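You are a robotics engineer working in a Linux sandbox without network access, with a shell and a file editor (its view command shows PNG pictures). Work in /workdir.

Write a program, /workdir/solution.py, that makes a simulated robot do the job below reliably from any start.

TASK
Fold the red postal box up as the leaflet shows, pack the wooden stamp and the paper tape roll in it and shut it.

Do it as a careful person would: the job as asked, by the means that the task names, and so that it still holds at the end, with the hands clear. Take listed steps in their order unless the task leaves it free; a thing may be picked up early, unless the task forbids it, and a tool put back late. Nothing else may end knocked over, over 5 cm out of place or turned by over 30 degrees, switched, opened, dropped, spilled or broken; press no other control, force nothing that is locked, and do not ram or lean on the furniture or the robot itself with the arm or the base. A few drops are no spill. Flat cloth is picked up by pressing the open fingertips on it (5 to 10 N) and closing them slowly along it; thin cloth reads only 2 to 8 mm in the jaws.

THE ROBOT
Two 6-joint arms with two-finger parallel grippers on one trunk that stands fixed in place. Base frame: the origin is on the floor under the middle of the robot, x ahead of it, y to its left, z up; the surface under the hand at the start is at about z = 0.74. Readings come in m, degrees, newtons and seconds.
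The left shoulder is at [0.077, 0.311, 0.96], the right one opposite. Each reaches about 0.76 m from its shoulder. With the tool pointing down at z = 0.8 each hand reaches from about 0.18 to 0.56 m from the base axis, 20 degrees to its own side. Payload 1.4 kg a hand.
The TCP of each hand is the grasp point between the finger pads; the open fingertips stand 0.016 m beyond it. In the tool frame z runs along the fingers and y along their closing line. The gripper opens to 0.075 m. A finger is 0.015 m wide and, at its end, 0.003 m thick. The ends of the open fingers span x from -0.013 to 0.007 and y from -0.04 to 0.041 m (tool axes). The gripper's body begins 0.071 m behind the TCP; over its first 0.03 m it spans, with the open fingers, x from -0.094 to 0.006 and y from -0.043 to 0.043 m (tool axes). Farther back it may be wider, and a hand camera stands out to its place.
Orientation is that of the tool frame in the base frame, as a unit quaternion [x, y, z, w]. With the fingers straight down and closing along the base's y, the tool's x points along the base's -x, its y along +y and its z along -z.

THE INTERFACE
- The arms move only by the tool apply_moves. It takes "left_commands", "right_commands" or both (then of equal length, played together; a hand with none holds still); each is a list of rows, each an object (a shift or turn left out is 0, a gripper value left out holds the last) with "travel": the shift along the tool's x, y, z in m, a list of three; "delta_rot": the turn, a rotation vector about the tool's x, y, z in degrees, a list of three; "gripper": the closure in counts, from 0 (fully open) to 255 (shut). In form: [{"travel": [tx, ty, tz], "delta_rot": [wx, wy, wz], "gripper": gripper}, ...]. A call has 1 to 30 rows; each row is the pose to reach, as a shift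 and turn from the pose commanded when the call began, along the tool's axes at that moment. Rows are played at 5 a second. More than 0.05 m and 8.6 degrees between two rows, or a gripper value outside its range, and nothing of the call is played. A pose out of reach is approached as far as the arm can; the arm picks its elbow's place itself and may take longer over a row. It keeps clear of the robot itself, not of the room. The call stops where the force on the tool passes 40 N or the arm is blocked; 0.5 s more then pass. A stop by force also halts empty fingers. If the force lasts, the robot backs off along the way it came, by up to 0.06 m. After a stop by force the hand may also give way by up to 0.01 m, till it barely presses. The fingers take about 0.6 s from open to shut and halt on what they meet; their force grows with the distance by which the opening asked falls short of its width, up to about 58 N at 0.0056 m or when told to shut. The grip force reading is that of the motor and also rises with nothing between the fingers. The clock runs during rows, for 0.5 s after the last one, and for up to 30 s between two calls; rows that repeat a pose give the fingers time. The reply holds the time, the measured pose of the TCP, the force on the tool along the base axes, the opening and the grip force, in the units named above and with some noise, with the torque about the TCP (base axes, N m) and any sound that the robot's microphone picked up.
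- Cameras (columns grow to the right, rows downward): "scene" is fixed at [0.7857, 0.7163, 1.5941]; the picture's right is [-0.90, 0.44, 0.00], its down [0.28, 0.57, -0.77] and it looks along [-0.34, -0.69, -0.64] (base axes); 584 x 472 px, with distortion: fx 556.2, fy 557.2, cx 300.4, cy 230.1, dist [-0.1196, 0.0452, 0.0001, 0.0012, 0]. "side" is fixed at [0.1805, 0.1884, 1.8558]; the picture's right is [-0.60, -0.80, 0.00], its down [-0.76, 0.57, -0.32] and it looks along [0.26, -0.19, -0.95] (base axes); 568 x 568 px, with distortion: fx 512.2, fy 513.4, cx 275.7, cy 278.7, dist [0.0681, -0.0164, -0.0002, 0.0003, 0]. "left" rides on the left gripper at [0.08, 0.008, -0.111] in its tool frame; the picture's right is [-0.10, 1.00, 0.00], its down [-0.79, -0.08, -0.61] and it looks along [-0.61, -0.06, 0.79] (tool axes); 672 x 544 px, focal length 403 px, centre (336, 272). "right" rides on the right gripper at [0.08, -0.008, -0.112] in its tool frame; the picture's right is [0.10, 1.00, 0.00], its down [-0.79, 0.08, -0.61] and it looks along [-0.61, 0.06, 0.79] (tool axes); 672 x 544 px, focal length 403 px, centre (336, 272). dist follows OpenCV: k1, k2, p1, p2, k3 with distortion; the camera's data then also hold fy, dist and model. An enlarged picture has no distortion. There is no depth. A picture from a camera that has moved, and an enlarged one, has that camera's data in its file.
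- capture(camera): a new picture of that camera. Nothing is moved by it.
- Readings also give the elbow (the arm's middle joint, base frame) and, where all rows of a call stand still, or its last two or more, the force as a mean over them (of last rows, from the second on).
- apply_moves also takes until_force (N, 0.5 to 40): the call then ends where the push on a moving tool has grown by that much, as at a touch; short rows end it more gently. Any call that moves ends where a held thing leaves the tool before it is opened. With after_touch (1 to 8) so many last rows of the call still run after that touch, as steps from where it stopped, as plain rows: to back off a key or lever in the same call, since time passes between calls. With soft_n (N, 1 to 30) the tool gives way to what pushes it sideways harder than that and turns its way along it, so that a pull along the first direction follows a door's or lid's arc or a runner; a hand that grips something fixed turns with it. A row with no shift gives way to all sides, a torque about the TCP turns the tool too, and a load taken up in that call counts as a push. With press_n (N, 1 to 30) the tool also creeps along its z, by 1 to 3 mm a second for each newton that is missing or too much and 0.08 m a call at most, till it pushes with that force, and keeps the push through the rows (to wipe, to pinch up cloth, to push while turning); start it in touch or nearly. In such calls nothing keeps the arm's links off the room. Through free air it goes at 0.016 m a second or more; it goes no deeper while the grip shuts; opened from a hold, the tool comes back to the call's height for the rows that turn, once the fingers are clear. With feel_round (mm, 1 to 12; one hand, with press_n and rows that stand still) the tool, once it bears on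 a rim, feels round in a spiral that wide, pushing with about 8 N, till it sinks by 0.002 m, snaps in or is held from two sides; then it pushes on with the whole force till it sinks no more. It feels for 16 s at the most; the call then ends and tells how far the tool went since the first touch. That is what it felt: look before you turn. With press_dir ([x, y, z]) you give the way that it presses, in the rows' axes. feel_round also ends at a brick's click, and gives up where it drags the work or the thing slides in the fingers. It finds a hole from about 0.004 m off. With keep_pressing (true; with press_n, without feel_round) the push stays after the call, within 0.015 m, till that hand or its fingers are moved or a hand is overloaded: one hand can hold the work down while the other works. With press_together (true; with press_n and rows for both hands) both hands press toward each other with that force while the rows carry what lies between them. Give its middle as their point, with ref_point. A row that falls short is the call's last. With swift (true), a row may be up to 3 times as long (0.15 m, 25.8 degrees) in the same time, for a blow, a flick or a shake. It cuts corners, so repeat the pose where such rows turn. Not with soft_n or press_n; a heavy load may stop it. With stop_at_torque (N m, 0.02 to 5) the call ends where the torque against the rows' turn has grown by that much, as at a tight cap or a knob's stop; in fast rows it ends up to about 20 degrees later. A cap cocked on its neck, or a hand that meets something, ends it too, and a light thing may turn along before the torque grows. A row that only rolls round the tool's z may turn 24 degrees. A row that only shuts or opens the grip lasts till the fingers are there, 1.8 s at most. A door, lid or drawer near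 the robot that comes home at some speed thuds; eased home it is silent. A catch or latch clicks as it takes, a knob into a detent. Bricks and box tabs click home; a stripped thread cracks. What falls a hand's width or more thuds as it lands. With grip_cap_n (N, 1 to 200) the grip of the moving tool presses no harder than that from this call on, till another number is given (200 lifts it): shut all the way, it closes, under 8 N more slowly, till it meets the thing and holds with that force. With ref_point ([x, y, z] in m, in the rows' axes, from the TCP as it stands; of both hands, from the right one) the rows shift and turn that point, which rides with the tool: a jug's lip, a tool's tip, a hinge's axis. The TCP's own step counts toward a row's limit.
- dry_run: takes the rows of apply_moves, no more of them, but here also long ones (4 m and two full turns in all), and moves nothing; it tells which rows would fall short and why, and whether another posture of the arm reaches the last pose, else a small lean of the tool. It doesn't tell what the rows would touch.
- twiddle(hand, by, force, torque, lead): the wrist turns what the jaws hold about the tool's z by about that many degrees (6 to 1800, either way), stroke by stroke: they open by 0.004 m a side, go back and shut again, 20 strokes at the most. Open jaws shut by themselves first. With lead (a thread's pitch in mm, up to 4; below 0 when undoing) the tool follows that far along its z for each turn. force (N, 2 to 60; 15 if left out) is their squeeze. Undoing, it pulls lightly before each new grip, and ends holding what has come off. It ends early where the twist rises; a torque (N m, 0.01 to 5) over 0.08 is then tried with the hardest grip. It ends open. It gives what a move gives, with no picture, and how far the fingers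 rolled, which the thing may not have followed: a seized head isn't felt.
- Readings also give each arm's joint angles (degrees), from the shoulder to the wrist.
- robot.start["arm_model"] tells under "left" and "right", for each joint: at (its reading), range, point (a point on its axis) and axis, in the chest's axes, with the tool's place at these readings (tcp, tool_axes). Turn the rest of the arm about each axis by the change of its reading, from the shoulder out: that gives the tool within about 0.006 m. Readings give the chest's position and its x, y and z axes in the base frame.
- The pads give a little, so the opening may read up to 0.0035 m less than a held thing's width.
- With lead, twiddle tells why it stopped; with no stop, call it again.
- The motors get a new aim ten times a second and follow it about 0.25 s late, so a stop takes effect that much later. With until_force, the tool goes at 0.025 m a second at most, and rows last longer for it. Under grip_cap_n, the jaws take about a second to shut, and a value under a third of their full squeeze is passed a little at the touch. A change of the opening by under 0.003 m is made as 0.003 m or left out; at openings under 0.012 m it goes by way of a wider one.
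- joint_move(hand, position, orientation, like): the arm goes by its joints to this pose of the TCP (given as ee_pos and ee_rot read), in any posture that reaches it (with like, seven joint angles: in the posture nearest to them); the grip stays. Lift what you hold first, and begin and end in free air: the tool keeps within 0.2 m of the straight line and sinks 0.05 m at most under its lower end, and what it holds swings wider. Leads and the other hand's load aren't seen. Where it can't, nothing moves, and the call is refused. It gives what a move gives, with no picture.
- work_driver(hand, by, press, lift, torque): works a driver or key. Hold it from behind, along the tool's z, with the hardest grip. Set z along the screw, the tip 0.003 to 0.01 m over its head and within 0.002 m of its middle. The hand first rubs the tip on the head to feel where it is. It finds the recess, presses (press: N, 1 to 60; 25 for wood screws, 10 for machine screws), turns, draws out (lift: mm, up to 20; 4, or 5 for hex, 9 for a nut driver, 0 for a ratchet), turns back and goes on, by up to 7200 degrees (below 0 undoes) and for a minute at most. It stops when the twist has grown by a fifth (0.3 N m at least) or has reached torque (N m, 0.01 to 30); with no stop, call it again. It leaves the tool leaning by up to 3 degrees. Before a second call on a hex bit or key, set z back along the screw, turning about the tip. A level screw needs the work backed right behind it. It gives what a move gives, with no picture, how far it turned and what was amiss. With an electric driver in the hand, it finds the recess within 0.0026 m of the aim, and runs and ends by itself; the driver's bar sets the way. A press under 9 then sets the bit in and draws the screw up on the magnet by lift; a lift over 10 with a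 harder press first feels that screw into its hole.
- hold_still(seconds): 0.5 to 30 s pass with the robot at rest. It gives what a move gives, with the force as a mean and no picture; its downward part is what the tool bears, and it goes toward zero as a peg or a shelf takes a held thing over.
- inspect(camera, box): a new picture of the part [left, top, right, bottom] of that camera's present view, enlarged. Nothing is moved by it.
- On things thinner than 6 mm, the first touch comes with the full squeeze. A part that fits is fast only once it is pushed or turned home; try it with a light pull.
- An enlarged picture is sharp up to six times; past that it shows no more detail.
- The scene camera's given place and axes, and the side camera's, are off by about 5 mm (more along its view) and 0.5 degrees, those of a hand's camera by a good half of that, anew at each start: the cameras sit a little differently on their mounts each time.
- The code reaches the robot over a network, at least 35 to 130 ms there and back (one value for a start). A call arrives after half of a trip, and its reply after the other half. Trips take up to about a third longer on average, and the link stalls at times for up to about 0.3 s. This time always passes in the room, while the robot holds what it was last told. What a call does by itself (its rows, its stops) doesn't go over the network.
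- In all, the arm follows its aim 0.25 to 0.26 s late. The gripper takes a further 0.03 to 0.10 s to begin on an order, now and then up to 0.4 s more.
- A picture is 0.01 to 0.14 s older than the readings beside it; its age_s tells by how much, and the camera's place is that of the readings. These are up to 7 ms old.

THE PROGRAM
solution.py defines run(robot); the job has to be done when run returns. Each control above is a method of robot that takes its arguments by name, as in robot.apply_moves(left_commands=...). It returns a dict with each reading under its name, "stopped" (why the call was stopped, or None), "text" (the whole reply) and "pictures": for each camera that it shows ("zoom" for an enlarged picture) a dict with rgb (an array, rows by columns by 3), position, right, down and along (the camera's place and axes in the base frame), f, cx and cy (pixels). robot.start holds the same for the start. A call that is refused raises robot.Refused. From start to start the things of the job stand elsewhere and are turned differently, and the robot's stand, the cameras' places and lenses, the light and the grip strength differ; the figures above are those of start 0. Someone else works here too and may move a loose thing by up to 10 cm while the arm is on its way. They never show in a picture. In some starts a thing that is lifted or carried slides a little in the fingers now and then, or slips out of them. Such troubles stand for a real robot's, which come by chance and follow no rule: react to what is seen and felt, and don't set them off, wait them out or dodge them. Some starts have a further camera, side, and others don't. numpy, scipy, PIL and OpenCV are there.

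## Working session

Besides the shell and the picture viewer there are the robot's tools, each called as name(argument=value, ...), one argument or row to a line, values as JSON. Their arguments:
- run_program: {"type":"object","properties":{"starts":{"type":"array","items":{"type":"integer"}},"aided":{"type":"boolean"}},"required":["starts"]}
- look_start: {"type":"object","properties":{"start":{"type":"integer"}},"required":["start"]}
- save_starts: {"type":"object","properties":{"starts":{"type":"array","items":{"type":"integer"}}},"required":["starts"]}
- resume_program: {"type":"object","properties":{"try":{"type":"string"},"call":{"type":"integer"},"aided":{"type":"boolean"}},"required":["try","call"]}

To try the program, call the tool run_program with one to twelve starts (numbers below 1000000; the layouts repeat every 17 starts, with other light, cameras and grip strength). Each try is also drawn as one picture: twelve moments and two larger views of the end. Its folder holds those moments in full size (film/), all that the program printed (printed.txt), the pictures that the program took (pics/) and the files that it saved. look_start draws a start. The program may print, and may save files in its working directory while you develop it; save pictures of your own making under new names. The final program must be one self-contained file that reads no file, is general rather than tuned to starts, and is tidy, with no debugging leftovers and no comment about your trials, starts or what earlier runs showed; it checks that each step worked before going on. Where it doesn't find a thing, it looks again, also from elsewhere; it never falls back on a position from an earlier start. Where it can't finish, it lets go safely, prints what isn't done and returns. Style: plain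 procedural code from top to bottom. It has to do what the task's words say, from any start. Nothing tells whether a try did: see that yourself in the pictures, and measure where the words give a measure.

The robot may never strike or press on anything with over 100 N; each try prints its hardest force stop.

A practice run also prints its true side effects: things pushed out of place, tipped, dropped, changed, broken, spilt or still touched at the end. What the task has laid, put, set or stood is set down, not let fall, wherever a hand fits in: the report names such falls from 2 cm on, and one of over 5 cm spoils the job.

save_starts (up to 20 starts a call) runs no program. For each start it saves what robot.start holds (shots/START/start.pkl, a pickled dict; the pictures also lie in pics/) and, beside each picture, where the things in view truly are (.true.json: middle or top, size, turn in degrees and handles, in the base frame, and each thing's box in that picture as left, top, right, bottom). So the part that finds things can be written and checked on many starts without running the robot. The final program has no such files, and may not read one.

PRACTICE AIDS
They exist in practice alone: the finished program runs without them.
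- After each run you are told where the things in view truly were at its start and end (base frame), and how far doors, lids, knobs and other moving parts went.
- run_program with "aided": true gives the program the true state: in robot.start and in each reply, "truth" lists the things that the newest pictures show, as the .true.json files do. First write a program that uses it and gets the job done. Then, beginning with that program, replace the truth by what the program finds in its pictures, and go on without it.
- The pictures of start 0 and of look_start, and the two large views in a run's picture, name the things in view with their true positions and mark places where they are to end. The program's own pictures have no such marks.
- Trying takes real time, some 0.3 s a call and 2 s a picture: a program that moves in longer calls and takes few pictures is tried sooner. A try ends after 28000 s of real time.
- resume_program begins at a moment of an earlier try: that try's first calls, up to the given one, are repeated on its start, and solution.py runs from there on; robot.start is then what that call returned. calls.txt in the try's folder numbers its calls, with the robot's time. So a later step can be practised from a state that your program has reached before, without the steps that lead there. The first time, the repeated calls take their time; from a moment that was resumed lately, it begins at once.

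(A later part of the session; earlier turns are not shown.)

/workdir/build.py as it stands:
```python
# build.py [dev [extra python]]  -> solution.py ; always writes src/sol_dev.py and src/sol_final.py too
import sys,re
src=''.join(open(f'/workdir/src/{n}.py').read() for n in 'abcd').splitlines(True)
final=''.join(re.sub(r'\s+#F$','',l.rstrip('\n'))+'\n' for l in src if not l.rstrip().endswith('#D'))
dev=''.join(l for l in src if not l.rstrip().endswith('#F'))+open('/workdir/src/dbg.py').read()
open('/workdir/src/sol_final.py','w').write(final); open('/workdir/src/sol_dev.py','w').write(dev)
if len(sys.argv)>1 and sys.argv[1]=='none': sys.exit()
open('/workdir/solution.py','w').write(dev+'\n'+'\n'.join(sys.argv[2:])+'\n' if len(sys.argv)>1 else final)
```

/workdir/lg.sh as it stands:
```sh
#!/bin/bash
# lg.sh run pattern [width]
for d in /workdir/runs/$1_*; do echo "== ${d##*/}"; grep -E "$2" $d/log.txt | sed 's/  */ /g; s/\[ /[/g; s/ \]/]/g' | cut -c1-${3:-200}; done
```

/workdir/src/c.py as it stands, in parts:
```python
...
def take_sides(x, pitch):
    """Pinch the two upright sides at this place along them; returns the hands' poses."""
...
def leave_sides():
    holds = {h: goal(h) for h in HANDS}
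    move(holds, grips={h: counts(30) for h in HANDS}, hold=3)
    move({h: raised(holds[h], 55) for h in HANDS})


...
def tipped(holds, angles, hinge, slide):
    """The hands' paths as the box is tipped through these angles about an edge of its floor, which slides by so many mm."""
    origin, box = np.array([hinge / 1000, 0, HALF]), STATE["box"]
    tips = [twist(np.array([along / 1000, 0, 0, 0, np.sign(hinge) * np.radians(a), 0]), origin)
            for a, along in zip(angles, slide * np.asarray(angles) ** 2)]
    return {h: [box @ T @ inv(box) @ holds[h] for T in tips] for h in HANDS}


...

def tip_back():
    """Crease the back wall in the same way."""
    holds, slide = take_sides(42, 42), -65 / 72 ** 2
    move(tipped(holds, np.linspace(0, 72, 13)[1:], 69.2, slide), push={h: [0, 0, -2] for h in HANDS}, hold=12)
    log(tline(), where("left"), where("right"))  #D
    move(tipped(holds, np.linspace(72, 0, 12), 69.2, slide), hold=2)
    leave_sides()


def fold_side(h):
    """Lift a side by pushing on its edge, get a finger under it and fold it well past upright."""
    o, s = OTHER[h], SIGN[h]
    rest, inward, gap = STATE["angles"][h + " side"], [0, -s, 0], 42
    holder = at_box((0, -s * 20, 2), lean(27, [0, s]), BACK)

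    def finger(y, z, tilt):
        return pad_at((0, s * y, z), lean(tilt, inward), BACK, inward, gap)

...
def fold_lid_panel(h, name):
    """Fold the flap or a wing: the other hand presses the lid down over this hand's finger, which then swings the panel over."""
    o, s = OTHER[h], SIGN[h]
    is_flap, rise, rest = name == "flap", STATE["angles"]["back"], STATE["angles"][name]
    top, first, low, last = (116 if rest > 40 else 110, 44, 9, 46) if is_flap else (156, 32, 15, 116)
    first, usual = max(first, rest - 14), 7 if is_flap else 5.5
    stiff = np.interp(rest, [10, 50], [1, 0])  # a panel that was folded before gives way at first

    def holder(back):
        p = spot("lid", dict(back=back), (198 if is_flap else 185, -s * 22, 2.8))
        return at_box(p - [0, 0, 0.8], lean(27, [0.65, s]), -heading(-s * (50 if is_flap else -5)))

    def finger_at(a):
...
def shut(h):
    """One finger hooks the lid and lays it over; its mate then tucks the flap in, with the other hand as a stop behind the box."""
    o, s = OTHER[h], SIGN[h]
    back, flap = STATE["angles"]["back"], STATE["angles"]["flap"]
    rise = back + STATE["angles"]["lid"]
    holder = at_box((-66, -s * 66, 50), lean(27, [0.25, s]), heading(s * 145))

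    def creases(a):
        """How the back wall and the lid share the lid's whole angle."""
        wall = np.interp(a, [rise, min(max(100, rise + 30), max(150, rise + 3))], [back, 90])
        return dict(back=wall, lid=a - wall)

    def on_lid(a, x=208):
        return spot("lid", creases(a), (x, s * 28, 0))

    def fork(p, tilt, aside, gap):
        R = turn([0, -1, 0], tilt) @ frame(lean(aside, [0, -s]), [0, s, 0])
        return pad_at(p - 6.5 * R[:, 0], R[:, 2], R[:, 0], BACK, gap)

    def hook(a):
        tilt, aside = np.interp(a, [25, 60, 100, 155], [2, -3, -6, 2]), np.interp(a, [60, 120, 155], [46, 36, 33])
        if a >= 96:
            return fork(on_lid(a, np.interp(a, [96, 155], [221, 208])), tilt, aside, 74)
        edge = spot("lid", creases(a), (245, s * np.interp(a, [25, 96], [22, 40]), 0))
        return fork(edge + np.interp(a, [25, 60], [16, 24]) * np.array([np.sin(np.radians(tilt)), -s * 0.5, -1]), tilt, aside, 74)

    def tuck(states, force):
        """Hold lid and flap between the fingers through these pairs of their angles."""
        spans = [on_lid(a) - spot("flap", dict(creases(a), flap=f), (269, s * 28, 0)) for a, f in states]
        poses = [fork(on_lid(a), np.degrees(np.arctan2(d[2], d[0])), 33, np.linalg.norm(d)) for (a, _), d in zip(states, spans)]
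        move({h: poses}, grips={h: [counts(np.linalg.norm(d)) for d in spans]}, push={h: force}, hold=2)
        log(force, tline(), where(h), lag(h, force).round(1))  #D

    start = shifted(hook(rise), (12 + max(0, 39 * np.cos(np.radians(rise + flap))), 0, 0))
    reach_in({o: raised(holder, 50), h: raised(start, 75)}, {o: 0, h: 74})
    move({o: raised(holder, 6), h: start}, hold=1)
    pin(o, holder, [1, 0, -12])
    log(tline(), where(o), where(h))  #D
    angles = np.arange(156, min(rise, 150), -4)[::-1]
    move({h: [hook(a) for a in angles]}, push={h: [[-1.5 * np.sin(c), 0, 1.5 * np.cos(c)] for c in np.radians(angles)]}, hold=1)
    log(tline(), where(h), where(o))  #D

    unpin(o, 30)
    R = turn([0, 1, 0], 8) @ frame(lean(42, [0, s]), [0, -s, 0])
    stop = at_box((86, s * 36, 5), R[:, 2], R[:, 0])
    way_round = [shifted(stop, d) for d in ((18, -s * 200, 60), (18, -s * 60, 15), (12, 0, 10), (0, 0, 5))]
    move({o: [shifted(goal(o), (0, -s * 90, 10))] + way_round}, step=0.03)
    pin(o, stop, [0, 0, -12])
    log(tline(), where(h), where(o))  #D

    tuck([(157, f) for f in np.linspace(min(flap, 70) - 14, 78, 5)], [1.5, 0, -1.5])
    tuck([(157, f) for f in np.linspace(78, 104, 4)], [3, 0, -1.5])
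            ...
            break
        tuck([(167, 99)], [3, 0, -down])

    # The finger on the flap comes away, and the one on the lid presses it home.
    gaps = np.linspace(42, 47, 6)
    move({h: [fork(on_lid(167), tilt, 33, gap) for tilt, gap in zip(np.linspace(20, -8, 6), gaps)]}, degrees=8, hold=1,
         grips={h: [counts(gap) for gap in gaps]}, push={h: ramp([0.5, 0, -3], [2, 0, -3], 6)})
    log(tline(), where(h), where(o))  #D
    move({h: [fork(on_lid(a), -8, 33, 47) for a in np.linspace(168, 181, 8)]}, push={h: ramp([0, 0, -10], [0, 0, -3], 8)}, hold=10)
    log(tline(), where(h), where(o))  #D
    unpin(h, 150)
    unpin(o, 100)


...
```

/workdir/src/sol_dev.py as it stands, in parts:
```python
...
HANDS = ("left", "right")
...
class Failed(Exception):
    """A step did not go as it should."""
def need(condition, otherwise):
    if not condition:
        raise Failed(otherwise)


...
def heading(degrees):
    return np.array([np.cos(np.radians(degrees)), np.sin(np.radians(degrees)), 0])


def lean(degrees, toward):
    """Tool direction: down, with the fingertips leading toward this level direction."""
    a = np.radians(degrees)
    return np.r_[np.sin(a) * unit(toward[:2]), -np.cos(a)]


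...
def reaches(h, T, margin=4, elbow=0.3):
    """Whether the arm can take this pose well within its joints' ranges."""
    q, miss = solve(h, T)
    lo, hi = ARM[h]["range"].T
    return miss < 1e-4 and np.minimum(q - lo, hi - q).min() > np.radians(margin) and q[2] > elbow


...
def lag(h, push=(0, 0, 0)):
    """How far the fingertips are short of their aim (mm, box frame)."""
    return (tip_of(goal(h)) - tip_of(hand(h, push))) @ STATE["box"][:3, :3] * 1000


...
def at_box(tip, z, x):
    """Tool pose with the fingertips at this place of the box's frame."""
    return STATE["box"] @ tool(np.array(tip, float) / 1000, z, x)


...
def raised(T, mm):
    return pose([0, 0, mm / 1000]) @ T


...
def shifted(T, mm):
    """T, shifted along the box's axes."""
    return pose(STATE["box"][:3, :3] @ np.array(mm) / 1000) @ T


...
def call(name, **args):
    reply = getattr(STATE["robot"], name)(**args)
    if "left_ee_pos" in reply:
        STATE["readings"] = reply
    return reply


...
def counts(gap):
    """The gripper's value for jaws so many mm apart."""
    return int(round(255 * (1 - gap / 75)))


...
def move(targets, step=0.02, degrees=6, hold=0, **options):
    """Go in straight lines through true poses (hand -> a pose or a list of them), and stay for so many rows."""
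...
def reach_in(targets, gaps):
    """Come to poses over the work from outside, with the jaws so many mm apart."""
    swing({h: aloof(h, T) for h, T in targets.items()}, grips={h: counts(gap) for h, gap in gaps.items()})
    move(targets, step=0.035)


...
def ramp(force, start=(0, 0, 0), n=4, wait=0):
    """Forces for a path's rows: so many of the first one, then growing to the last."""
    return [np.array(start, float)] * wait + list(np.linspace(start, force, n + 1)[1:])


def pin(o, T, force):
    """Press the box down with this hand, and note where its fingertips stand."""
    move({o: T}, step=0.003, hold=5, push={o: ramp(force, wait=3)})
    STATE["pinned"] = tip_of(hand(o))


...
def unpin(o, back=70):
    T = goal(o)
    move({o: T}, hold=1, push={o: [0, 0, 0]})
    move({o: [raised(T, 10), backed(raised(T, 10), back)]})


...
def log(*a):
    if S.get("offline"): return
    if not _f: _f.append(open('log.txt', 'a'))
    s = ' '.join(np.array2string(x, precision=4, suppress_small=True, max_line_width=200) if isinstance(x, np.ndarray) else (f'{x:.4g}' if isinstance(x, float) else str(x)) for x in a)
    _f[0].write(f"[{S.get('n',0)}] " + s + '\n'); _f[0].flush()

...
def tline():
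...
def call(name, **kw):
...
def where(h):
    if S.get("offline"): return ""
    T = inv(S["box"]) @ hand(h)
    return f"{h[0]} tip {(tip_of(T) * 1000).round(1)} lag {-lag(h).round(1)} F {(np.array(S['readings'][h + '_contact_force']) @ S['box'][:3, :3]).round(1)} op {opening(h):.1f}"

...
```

```bash
cd /workdir && python3 - <<'E'
p='src/c.py'; s=open(p).read()
old=s[s.index('def tip_back():'):s.index('def fold_side(h):')]
new='''def tip_back():
    """Crease the back wall in the same way, as far as the wrists allow."""
    holds, slide = take_sides(42, 42), -75 / 72 ** 2
    for most in (72, 69, 66, 63, 60):
        if all(reaches(h, path[0], 2.5) for h, path in tipped(holds, [most], 69.2, slide).items()):
            break
    move(tipped(holds, np.linspace(0, most, 13)[1:], 69.2, slide), push={h: [0, 0, -2] for h in HANDS}, hold=12 + 2 * (72 - most))
    log(most, tline(), where("left"), where("right"))  #D
    move(tipped(holds, np.linspace(most, 0, 12), 69.2, slide), hold=2)
    leave_sides()


'''
s=s.replace(old,new)
s=s.replace("(116 if rest > 40 else 110, 44, 9, 46)","(112 if rest > 40 else 100, 44, 9, 46)")
s=s.replace('''push={h: ramp([0, 0, -10], [0, 0, -3], 8)}, hold=10)
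    log(tline(), where(h), where(o))  #D
''','''push={h: ramp([0, 0, -10], [0, 0, -3], 8)}, hold=4)
    log(tline(), where(h), where(o))  #D
    call("hold_still", seconds=30)
''')
open(p,'w').write(s)
E
python3 build.py dev 'RESUME=((65,),"close_lid")
def close_lid():
    attempt(shut, "left")
    look(dict(back=88, lid=94, flap=85))
    call("hold_still", seconds=20); log(tline())
'
```

```text
(no output)
```

resume_program(
  try="065_start61",
  call=526,
  aided=true,
)

```text
start 61: the program ran to its end; ended at 1171 s after 28 calls; force stops 0; side effects: none; picture: runs/066_start61/film.png
truly, at the start (base frame, m): red postal box middle [0.394, 0.025, 0.741], turned -73.0 degrees; wooden stamp middle [0.403, 0.278, 0.749], turned 21.0 degrees; red postal box inside top [0.396, 0.025, 0.743], turned -73.0 degrees; paper tape roll middle [0.442, -0.165, 0.749], turned 117.0 degrees; red postal box left side middle [0.363, 0.126, 0.741], turned to -0.0 degrees (shut 90.0, open 0.0); red postal box left front ear middle [0.272, 0.098, 0.741], turned to -0.0 degrees (shut 90.0, open 0.0); red postal box left back ear middle [0.452, 0.153, 0.741], turned to 0.0 degrees (shut 90.0, open 0.0); red postal box left lid wing middle [0.542, 0.17, 0.741], turned to 0.0 degrees (shut 90.0, open 0.0); red postal box front wall middle [0.305, -0.003, 0.741], turned to -0.0 degrees (shut 90.0, open 0.0); red postal box back wall middle [0.483, 0.052, 0.741], turned to -0.0 degrees (shut 90.0, open 0.0); red postal box wall top middle [0.279, -0.011, 0.741], turned to -0.0 degrees (shut 90.0, open 0.0); red postal box inner wall middle [0.253, -0.019, 0.741], turned to -0.0 degrees (shut 90.0, open 0.0); red postal box lid middle [0.567, 0.078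, 0.741], turned to -0.0 degrees (shut 90.0, open 0.0); red postal box right side middle [0.425, -0.076, 0.741], turned to -0.0 degrees (shut 90.0, open 0.0); red postal box right front ear middle [0.335, -0.104, 0.741], turned to -0.0 degrees (shut 90.0, open 0.0); red postal box right back ear middle [0.514, -0.049, 0.741], turned to 0.0 degrees (shut 90.0, open 0.0)
truly, at the end (base frame, m): red postal box middle [0.319, 0.02, 0.741], turned -87.0 degrees; wooden stamp middle [0.325, 0.051, 0.752], turned -41.0 degrees; red postal box inside top [0.32, 0.02, 0.743], turned -87.0 degrees; paper tape roll middle [0.328, -0.016, 0.752], turned 145.0 degrees; red postal box left lid wing middle [0.372, 0.1, 0.837], turned to 91.1 degrees (shut 90.0, open 0.0); red postal box left side middle [0.314, 0.102, 0.766], turned to 89.6 degrees (shut 90.0, open 0.0); red postal box right lid wing middle [0.382, -0.052, 0.837], turned to 92.6 degrees (shut 90.0, open 0.0); red postal box right side middle [0.324, -0.061, 0.766], turned to 89.6 degrees (shut 90.0, open 0.0); red postal box left front ear middle [0.25, 0.069, 0.766], turned to 89.6 degrees (shut 90.0, open 0.0); red postal box left back ear middle [0.381, 0.079, 0.766], turned to 89.0 degrees (shut 90.0, open 0.0); red postal box lid flap middle [0.354, 0.022, 0.895], turned to 84.7 degrees (shut 90.0, open 0.0); red postal box right front ear middle [0.256, -0.036, 0.766], turned to 89.6 degrees (shut 90.0, open 0.0); red postal box right back ear middle [0.388, -0.03, 0.766], turned to 88.4 degrees (shut 90.0, open 0.0); red postal box lid middle [0.395, 0.025, 0.84], turned to 57.4 degrees (shut 90.0, open 0.0); red postal box wall top middle [0.253, 0.016, 0.79], turned to 88.7 degrees (shut 90.0, open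 0.0); red postal box inner wall middle [0.257, 0.016, 0.766], turned to 90.4 degrees (shut 90.0, open 0.0)
truly, parts that move: red postal box left side turns from 90 (shut) to 0 (open) degrees: -0 at the start, -0.1 to 153.8 on the way, 89.6 at the end; red postal box left front ear turns from 90 (shut) to 0 (open) degrees: -0 at the start, -55.1 to 153.9 on the way, 89.6 at the end; red postal box left back ear turns from 90 (shut) to 0 (open) degrees: 0 at the start, -55.1 to 155.2 on the way, 89 at the end; red postal box left lid wing turns from 90 (shut) to 0 (open) degrees: 0 at the start, 0 to 153.8 on the way, 91.1 at the end; red postal box front wall turns from 90 (shut) to 0 (open) degrees: -0 at the start, -0 to 90.6 on the way, 89.4 at the end; red postal box back wall turns from 90 (shut) to 0 (open) degrees: -0 at the start, -1.1 to 90.5 on the way, 52.5 at the end; red postal box wall top turns from 90 (shut) to 0 (open) degrees: -0 at the start, -0 to 98.2 on the way, 88.7 at the end; red postal box inner wall turns from 90 (shut) to 0 (open) degrees: -0 at the start, -0 to 110.4 on the way, 90.4 at the end
The box is folded, packed and shut.
```

```bash
cd /workdir && ./lg.sh 066 "." 260 | sed -E 's/ F \[[^]]*\]//g; s/ op 0.0//g'
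```

```text
== 066_start61
[526] STEP close_lid
[526] DO shut left
[530] box=0.339,0.010,2,t0 Llidwing=91 r tip [-69.8 -67.5 47.] lag [-3.8 -1.5 -3.] l tip [202.5 7.5 64.1] lag [-1. -2.1 0.3] op 74.9
[532] box=0.338,0.010,3,t0 lid=64 l tip [-51.4 22.7 88.4] lag [-1.1 0.1 -0.8] op 74.9 r tip [-69.1 -67.7 46.5] lag [-3.1 -1.7 -3.5]
[537] box=0.337,0.011,3,t0 backwall=90 l tip [-51.8 23.2 87.4] lag [-1.6 0.7 -1.8] op 74.9 r tip [79.6 31.7 -1.9] lag [-6.4 -4.3 -6.9]
[538] [1.5, 0, -1.5] box=0.336,0.010,5,t0 backwall=88 lidflap=97 l tip [-33.9 22.6 88.2] lag [5.1 0.1 2.3] op 51.2 [-4.5 0.3 -2.2]
[539] [3, 0, -1.5] lidflap=122 lid=62 l tip [-25.8 22.3 89.] lag [8.6 -0.3 5.6] op 40.6 [-7.8 1. -5.5]
[540] [3, 0, -3] lidflap=125 lid=73 l tip [-29.7 23.1 68.9] lag [10.2 0.6 4.] op 41.0 [-9.4 -0.1 -3.6]
[541] [3, 0, -4.5] box=0.336,0.012,5,t0 lid=76 l tip [-31. 25.8 64.5] lag [8.9 3.2 -0.5] op 41.0 [-8.1 -2.9 1.1]
[542] lidflap=101 l tip [-34.3 25. 77.4] lag [7.5 2.5 0.1] op 48.6 r tip [79.5 31.6 -1.8] lag [-6.5 -4.4 -6.8]
[543] box=0.331,0.018,5,t0 backwall=90 lid=93 lidflap=88 Rbackear=90 l tip [-46. 31.3 50.] lag [-1.6 8.8 -5.2] op 47.7 r tip [79.6 31.6 -1.9] lag [-6.4 -4.4 -6.9]
[552] LOOK fit 0.84 box 0.310,0.011,0.7 back=55 lid=55 flap=91 t=1141 ERR 1.2,0.6,0.1 flap:85(+6)
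[553] box=0.319,0.020,3,t0 lidflap=85 lid=57 Lbackear=89 backwall=52
```

```bash
cd /workdir && python3 - <<'E'
p='src/c.py'; s=open(p).read()
s=s.replace('''hold=4)
    log(tline(), where(h), where(o))  #D
    call("hold_still", seconds=30)
''','''hold=4)
    log(tline(), where(h), where(o))  #D
    call("hold_still", seconds=5)
''')
s=s.replace('''    holder = at_box((-66, -s * 66, 50), lean(27, [0.25, s]), heading(s * 145))

    def creases(a):
        """How the back wall and the lid share the lid's whole angle."""
        wall = np.interp(a, [rise, min(max(100, rise + 30), max(150, rise + 3))], [back, 90])
''','''    is_creased = rise - back > 20
    upright = max(rise + 1, min(155, rise + 1.3 * (90 - back))) if is_creased else 100
    holder = at_box((-66, -s * 66, 50), lean(27, [0.25, s]), heading(s * 145))

    def creases(a):
        """How the back wall and the lid share the lid's whole angle."""
        wall = np.interp(a, [rise, upright], [back, 90])
''')
old=s[s.index("    start = shifted(hook(rise), (12"):s.index("    unpin(o, 30)\n")]
new='''    if is_creased:
        # This lid would bend too soon and jam its wings on the ears, so shut fingers first push near its crease.
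        marks = [(rise, 138, 0), (upright, 138, 0), (156, 232, 0), (156, 208, 74)]
        angles, along, gaps = np.vstack([np.linspace(a, b, 9) for a, b in zip(marks, marks[1:])]).T
        path = [fork(on_lid(a, x), np.interp(a, [90, 156], [-8, 2]), 33, gap) for a, x, gap in zip(angles, along, gaps)]
        start = shifted(path[0], (22, 0, 0))
    else:
        angles = np.arange(156, rise, -4)[::-1]
        path, gaps = [hook(a) for a in angles], [74]
        start = shifted(hook(rise), (12 + max(0, 39 * np.cos(np.radians(rise + flap))), 0, 0))
    reach_in({o: raised(holder, 50), h: raised(start, 75)}, {o: 0, h: gaps[0]})
    move({o: raised(holder, 6), h: start}, hold=1)
    pin(o, holder, [1, 0, -12])
    log(tline(), where(o), where(h))  #D
    move({h: path}, step=0.03, grips={h: [counts(gap) for gap in gaps]}, hold=2,
         push={h: [[-1.5 * np.sin(c), 0, 1.5 * np.cos(c)] for c in np.radians(angles)]})
    log(tline(), where(h), where(o))  #D
    need(np.linalg.norm(lag(h)) < 16, "the lid did not come over")

'''
s=s.replace(old,new)
open(p,'w').write(s)
E
python3 build.py dev 'RESUME=((65,),"close_lid")
def close_lid():
    attempt(shut, "left")
    look(dict(back=88, lid=94, flap=85))
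'; for d in runs/057_*; do sed -n '/DO shut/,$p' $d/log.txt | sed -n 3p | sed 's/  */ /g' | grep -oE 'l tip.*lag \[[^]]*\] F' | cut -c1-60| tr '\n' ' ';  sed -n '/DO shut/,$p' $d/log.txt | grep -oE 'lidflap=[0-9]+' | tr '\n' ' '; echo; done
```

```text
l tip [-49.6 23.3 86.8] lag [ 0.6 0.8 -2.4] F [-0.3 2.2 1.7] lidflap=81 lidflap=106 lidflap=102 lidflap=96 lidflap=87 
l tip [-52.1 23.5 86.3] lag [-1.8 0.9 -2.9] F [ 1.1 -0.1 1.9 lidflap=78 lidflap=103 lidflap=96 lidflap=85 
l tip [-52. 22.9 87.8] lag [-1.7 0.4 -1.4] F [ 0. -0.1 3.3]  lidflap=86 lidflap=111 lidflap=96 lidflap=88 
l tip [-50.4 23.6 88. ] lag [-0.2 1. -1.3] F [-0. -0.1 3.1]  lidflap=84 lidflap=105 lidflap=99 lidflap=95 lidflap=86 
l tip [-53.1 21.6 88.5] lag [-2.9 -0.9 -0.8] F [0.5 0.3 3.3] lidflap=79 lidflap=101 lidflap=97 lidflap=87 
l tip [-51.1 22.4 88.5] lag [-0.8 -0.1 -0.7] F [ 1.4 -0.3 2. lidflap=91 lidflap=115 lidflap=95 lidflap=88 
l tip [-53.2 23.7 86.2] lag [-3. 1.2 -3. ] F [-2.9 0.4 2.6]  lidflap=81 lidflap=102 lidflap=98 lidflap=95 lidflap=85 
l tip [-53.2 23.1 87.3] lag [-2.9 0.5 -1.9] F [0.8 0.2 1.8]  lidflap=82 lidflap=108 lidflap=100 lidflap=95 lidflap=88 
l tip [-50.4 22.9 87. ] lag [-0.2 0.3 -2.2] F [0.2 1. 2.3] o lidflap=93 lidflap=120 lidflap=122 lidflap=96 lidflap=87 
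l tip [-50.2 23.7 88.3] lag [ 0.1 1.1 -1. ] F [0.5 0.6 2.6]  lidflap=88 lidflap=111 lidflap=96 lidflap=87 
l tip [-52.6 24.8 85.4] lag [-2.3 2.2 -3.8] F [1. 0.3 1.8] o lidflap=79 lidflap=103 lidflap=97 lidflap=95 lidflap=86 
l tip [-50.8 23.8 87.1] lag [-0.5 1.2 -2.2] F [ 1.9 -0.2 3.1 lidflap=81 lidflap=106 lidflap=104 lidflap=95 lidflap=86 
```

resume_program(
  try="065_start61",
  call=551,
  aided=true,
)

```text
start 61: the program ran to its end; ended at 1177 s after 26 calls; force stops 0; side effects: none; picture: runs/067_start61/film.png
truly, at the start (base frame, m): red postal box middle [0.394, 0.025, 0.741], turned -73.0 degrees; wooden stamp middle [0.403, 0.278, 0.749], turned 21.0 degrees; red postal box inside top [0.396, 0.025, 0.743], turned -73.0 degrees; paper tape roll middle [0.442, -0.165, 0.749], turned 117.0 degrees; red postal box left side middle [0.363, 0.126, 0.741], turned to -0.0 degrees (shut 90.0, open 0.0); red postal box left front ear middle [0.272, 0.098, 0.741], turned to -0.0 degrees (shut 90.0, open 0.0); red postal box left back ear middle [0.452, 0.153, 0.741], turned to 0.0 degrees (shut 90.0, open 0.0); red postal box left lid wing middle [0.542, 0.17, 0.741], turned to 0.0 degrees (shut 90.0, open 0.0); red postal box front wall middle [0.305, -0.003, 0.741], turned to -0.0 degrees (shut 90.0, open 0.0); red postal box back wall middle [0.483, 0.052, 0.741], turned to -0.0 degrees (shut 90.0, open 0.0); red postal box wall top middle [0.279, -0.011, 0.741], turned to -0.0 degrees (shut 90.0, open 0.0); red postal box inner wall middle [0.253, -0.019, 0.741], turned to -0.0 degrees (shut 90.0, open 0.0); red postal box lid middle [0.567, 0.078, 0.741], turned to -0.0 degrees (shut 90.0, open 0.0); red postal box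 right side middle [0.425, -0.076, 0.741], turned to -0.0 degrees (shut 90.0, open 0.0); red postal box right front ear middle [0.335, -0.104, 0.741], turned to -0.0 degrees (shut 90.0, open 0.0); red postal box right back ear middle [0.514, -0.049, 0.741], turned to 0.0 degrees (shut 90.0, open 0.0)
truly, at the end (base frame, m): red postal box middle [0.299, 0.027, 0.741], turned -88.0 degrees; wooden stamp middle [0.306, 0.058, 0.752], turned -43.0 degrees; red postal box inside top [0.3, 0.027, 0.743], turned -88.0 degrees; paper tape roll middle [0.307, -0.01, 0.752], turned 144.0 degrees; red postal box left lid wing middle [0.356, 0.106, 0.837], turned to 90.3 degrees (shut 90.0, open 0.0); red postal box left side middle [0.296, 0.109, 0.766], turned to 89.5 degrees (shut 90.0, open 0.0); red postal box right lid wing middle [0.36, -0.048, 0.837], turned to 91.7 degrees (shut 90.0, open 0.0); red postal box right side middle [0.301, -0.055, 0.766], turned to 89.5 degrees (shut 90.0, open 0.0); red postal box left back ear middle [0.363, 0.084, 0.766], turned to 88.9 degrees (shut 90.0, open 0.0); red postal box lid flap middle [0.336, 0.028, 0.896], turned to 84.7 degrees (shut 90.0, open 0.0); red postal box lid middle [0.376, 0.029, 0.84], turned to 56.9 degrees (shut 90.0, open 0.0); red postal box right back ear middle [0.367, -0.026, 0.766], turned to 88.4 degrees (shut 90.0, open 0.0); red postal box wall top middle [0.233, 0.025, 0.79], turned to 89.3 degrees (shut 90.0, open 0.0); red postal box inner wall middle [0.236, 0.025, 0.766], turned to 89.8 degrees (shut 90.0, open 0.0); red postal box front wall middle [0.229, 0.025, 0.766], turned to 89.4 degrees (shut 90.0, open 0.0); red postal box back wall middle [0.382, 0.029, 0.761], turned to 52.4 degrees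 (shut 90.0, open 0.0)
truly, parts that move: red postal box left side turns from 90 (shut) to 0 (open) degrees: -0 at the start, -0 to 89.5 on the way, 89.5 at the end; red postal box left front ear turns from 90 (shut) to 0 (open) degrees: -0 at the start, -0 to -0 on the way, -0 at the end; red postal box left back ear turns from 90 (shut) to 0 (open) degrees: 0 at the start, 0 to 90.1 on the way, 88.9 at the end; red postal box left lid wing turns from 90 (shut) to 0 (open) degrees: 0 at the start, 0 to 91.2 on the way, 90.3 at the end; red postal box front wall turns from 90 (shut) to 0 (open) degrees: -0 at the start, -0 to 90 on the way, 89.4 at the end; red postal box back wall turns from 90 (shut) to 0 (open) degrees: -0 at the start, -0 to 90.5 on the way, 52.4 at the end; red postal box wall top turns from 90 (shut) to 0 (open) degrees: -0 at the start, -0 to 89.3 on the way, 89.3 at the end; red postal box inner wall turns from 90 (shut) to 0 (open) degrees: -0 at the start, -0 to 90.5 on the way, 89.8 at the end
The box is folded, packed and shut.
```

```bash
cd /workdir && ./lg.sh 067 "." 260 | sed -E 's/ F \[[^]]*\]//g; s/ op 0.0//g'
```

```text
== 067_start61
[551] STEP close_lid
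[551] DO shut left
[555] box=0.319,0.021,4,t0 lid=54 backwall=52 Lbackear=89 lidflap=85 r tip [-70.7 -68. 47.3] lag [-4.7 -2. -2.7] l tip [115.2 22.7 63.6] lag [-0.3 0.2 0.4]
[556] box=0.317,0.022,5,t0 lid=72 backwall=85 l tip [-53.6 26.7 87.5] lag [-3.3 4.1 -1.7] op 74.2 r tip [-70.5 -68. 47.2] lag [-4.5 -2. -2.8]
[561] box=0.317,0.023,5,t0 l tip [-54.3 26.6 87.3] lag [-4. 4.1 -1.9] op 74.2 r tip [82.8 33. -1.7] lag [-3.2 -3. -6.7]
[562] [1.5, 0, -1.5] box=0.314,0.023,6,t0 lidflap=90 lid=70 l tip [-34.9 22.7 87.1] lag [4. 0.2 1.2] op 51.2 [-3.4 0.2 -1.1]
[563] [3, 0, -1.5] box=0.316,0.023,6,t0 lidflap=114 l tip [-27.8 22.7 86.9] lag [6.6 0.1 3.5] op 40.6 [-5.7 0.6 -3.4]
[564] [3, 0, -3] box=0.318,0.024,5,t0 lid=79 l tip [-33.3 25.8 65.7] lag [6.6 3.2 0.7] op 41.0 [-5.8 -2.7 -0.3]
[565] [3, 0, -4.5] box=0.318,0.027,4,t0 lidflap=108 lid=82 l tip [-35. 30.6 61.1] lag [4.9 8.1 -3.8] op 41.0 [-4.1 -7.8 4.4]
[566] backwall=86 lidflap=92 l tip [-39.8 29.5 71.2] lag [1.9 6.9 -6.1] op 47.0 r tip [82.9 33. -1.6] lag [-3. -3. -6.6]
[567] box=0.317,0.028,4,t0 backwall=90 lidflap=87 lid=93 l tip [-49.4 36.9 49.4] lag [-5. 14.4 -5.7] op 46.7 r tip [83. 33. -1.7] lag [-3. -3. -6.7]
[576] LOOK fit 0.87 box 0.291,0.018,-0.7 back=53 lid=57 flap=87 t=1168 ERR 1.1,-1.0,-0.4 
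```

```bash
cd /workdir && cat > /tmp/extra.py <<'E'
_k = int(re.search(r'start(\d+)', os.getcwd()).group(1))
_need, _follow, _once = need, follow, set()
def need(c, why):
    if why == "the lid did not come over" and _k % 4 == 0 and why not in _once:
        _once.add(why); c = False
    _need(c, why)
_nf = [0]
def follow(h, rows, chunk=3):
    _nf[0] += 1
    _follow(h, rows, chunk)
    if _k % 4 == 1 and _nf[0] == (3 if _k % 8 == 1 else 4):
        raise Failed("injected")
E
python3 build.py dev "$(cat /tmp/extra.py)"
```

```text
(no output)
```

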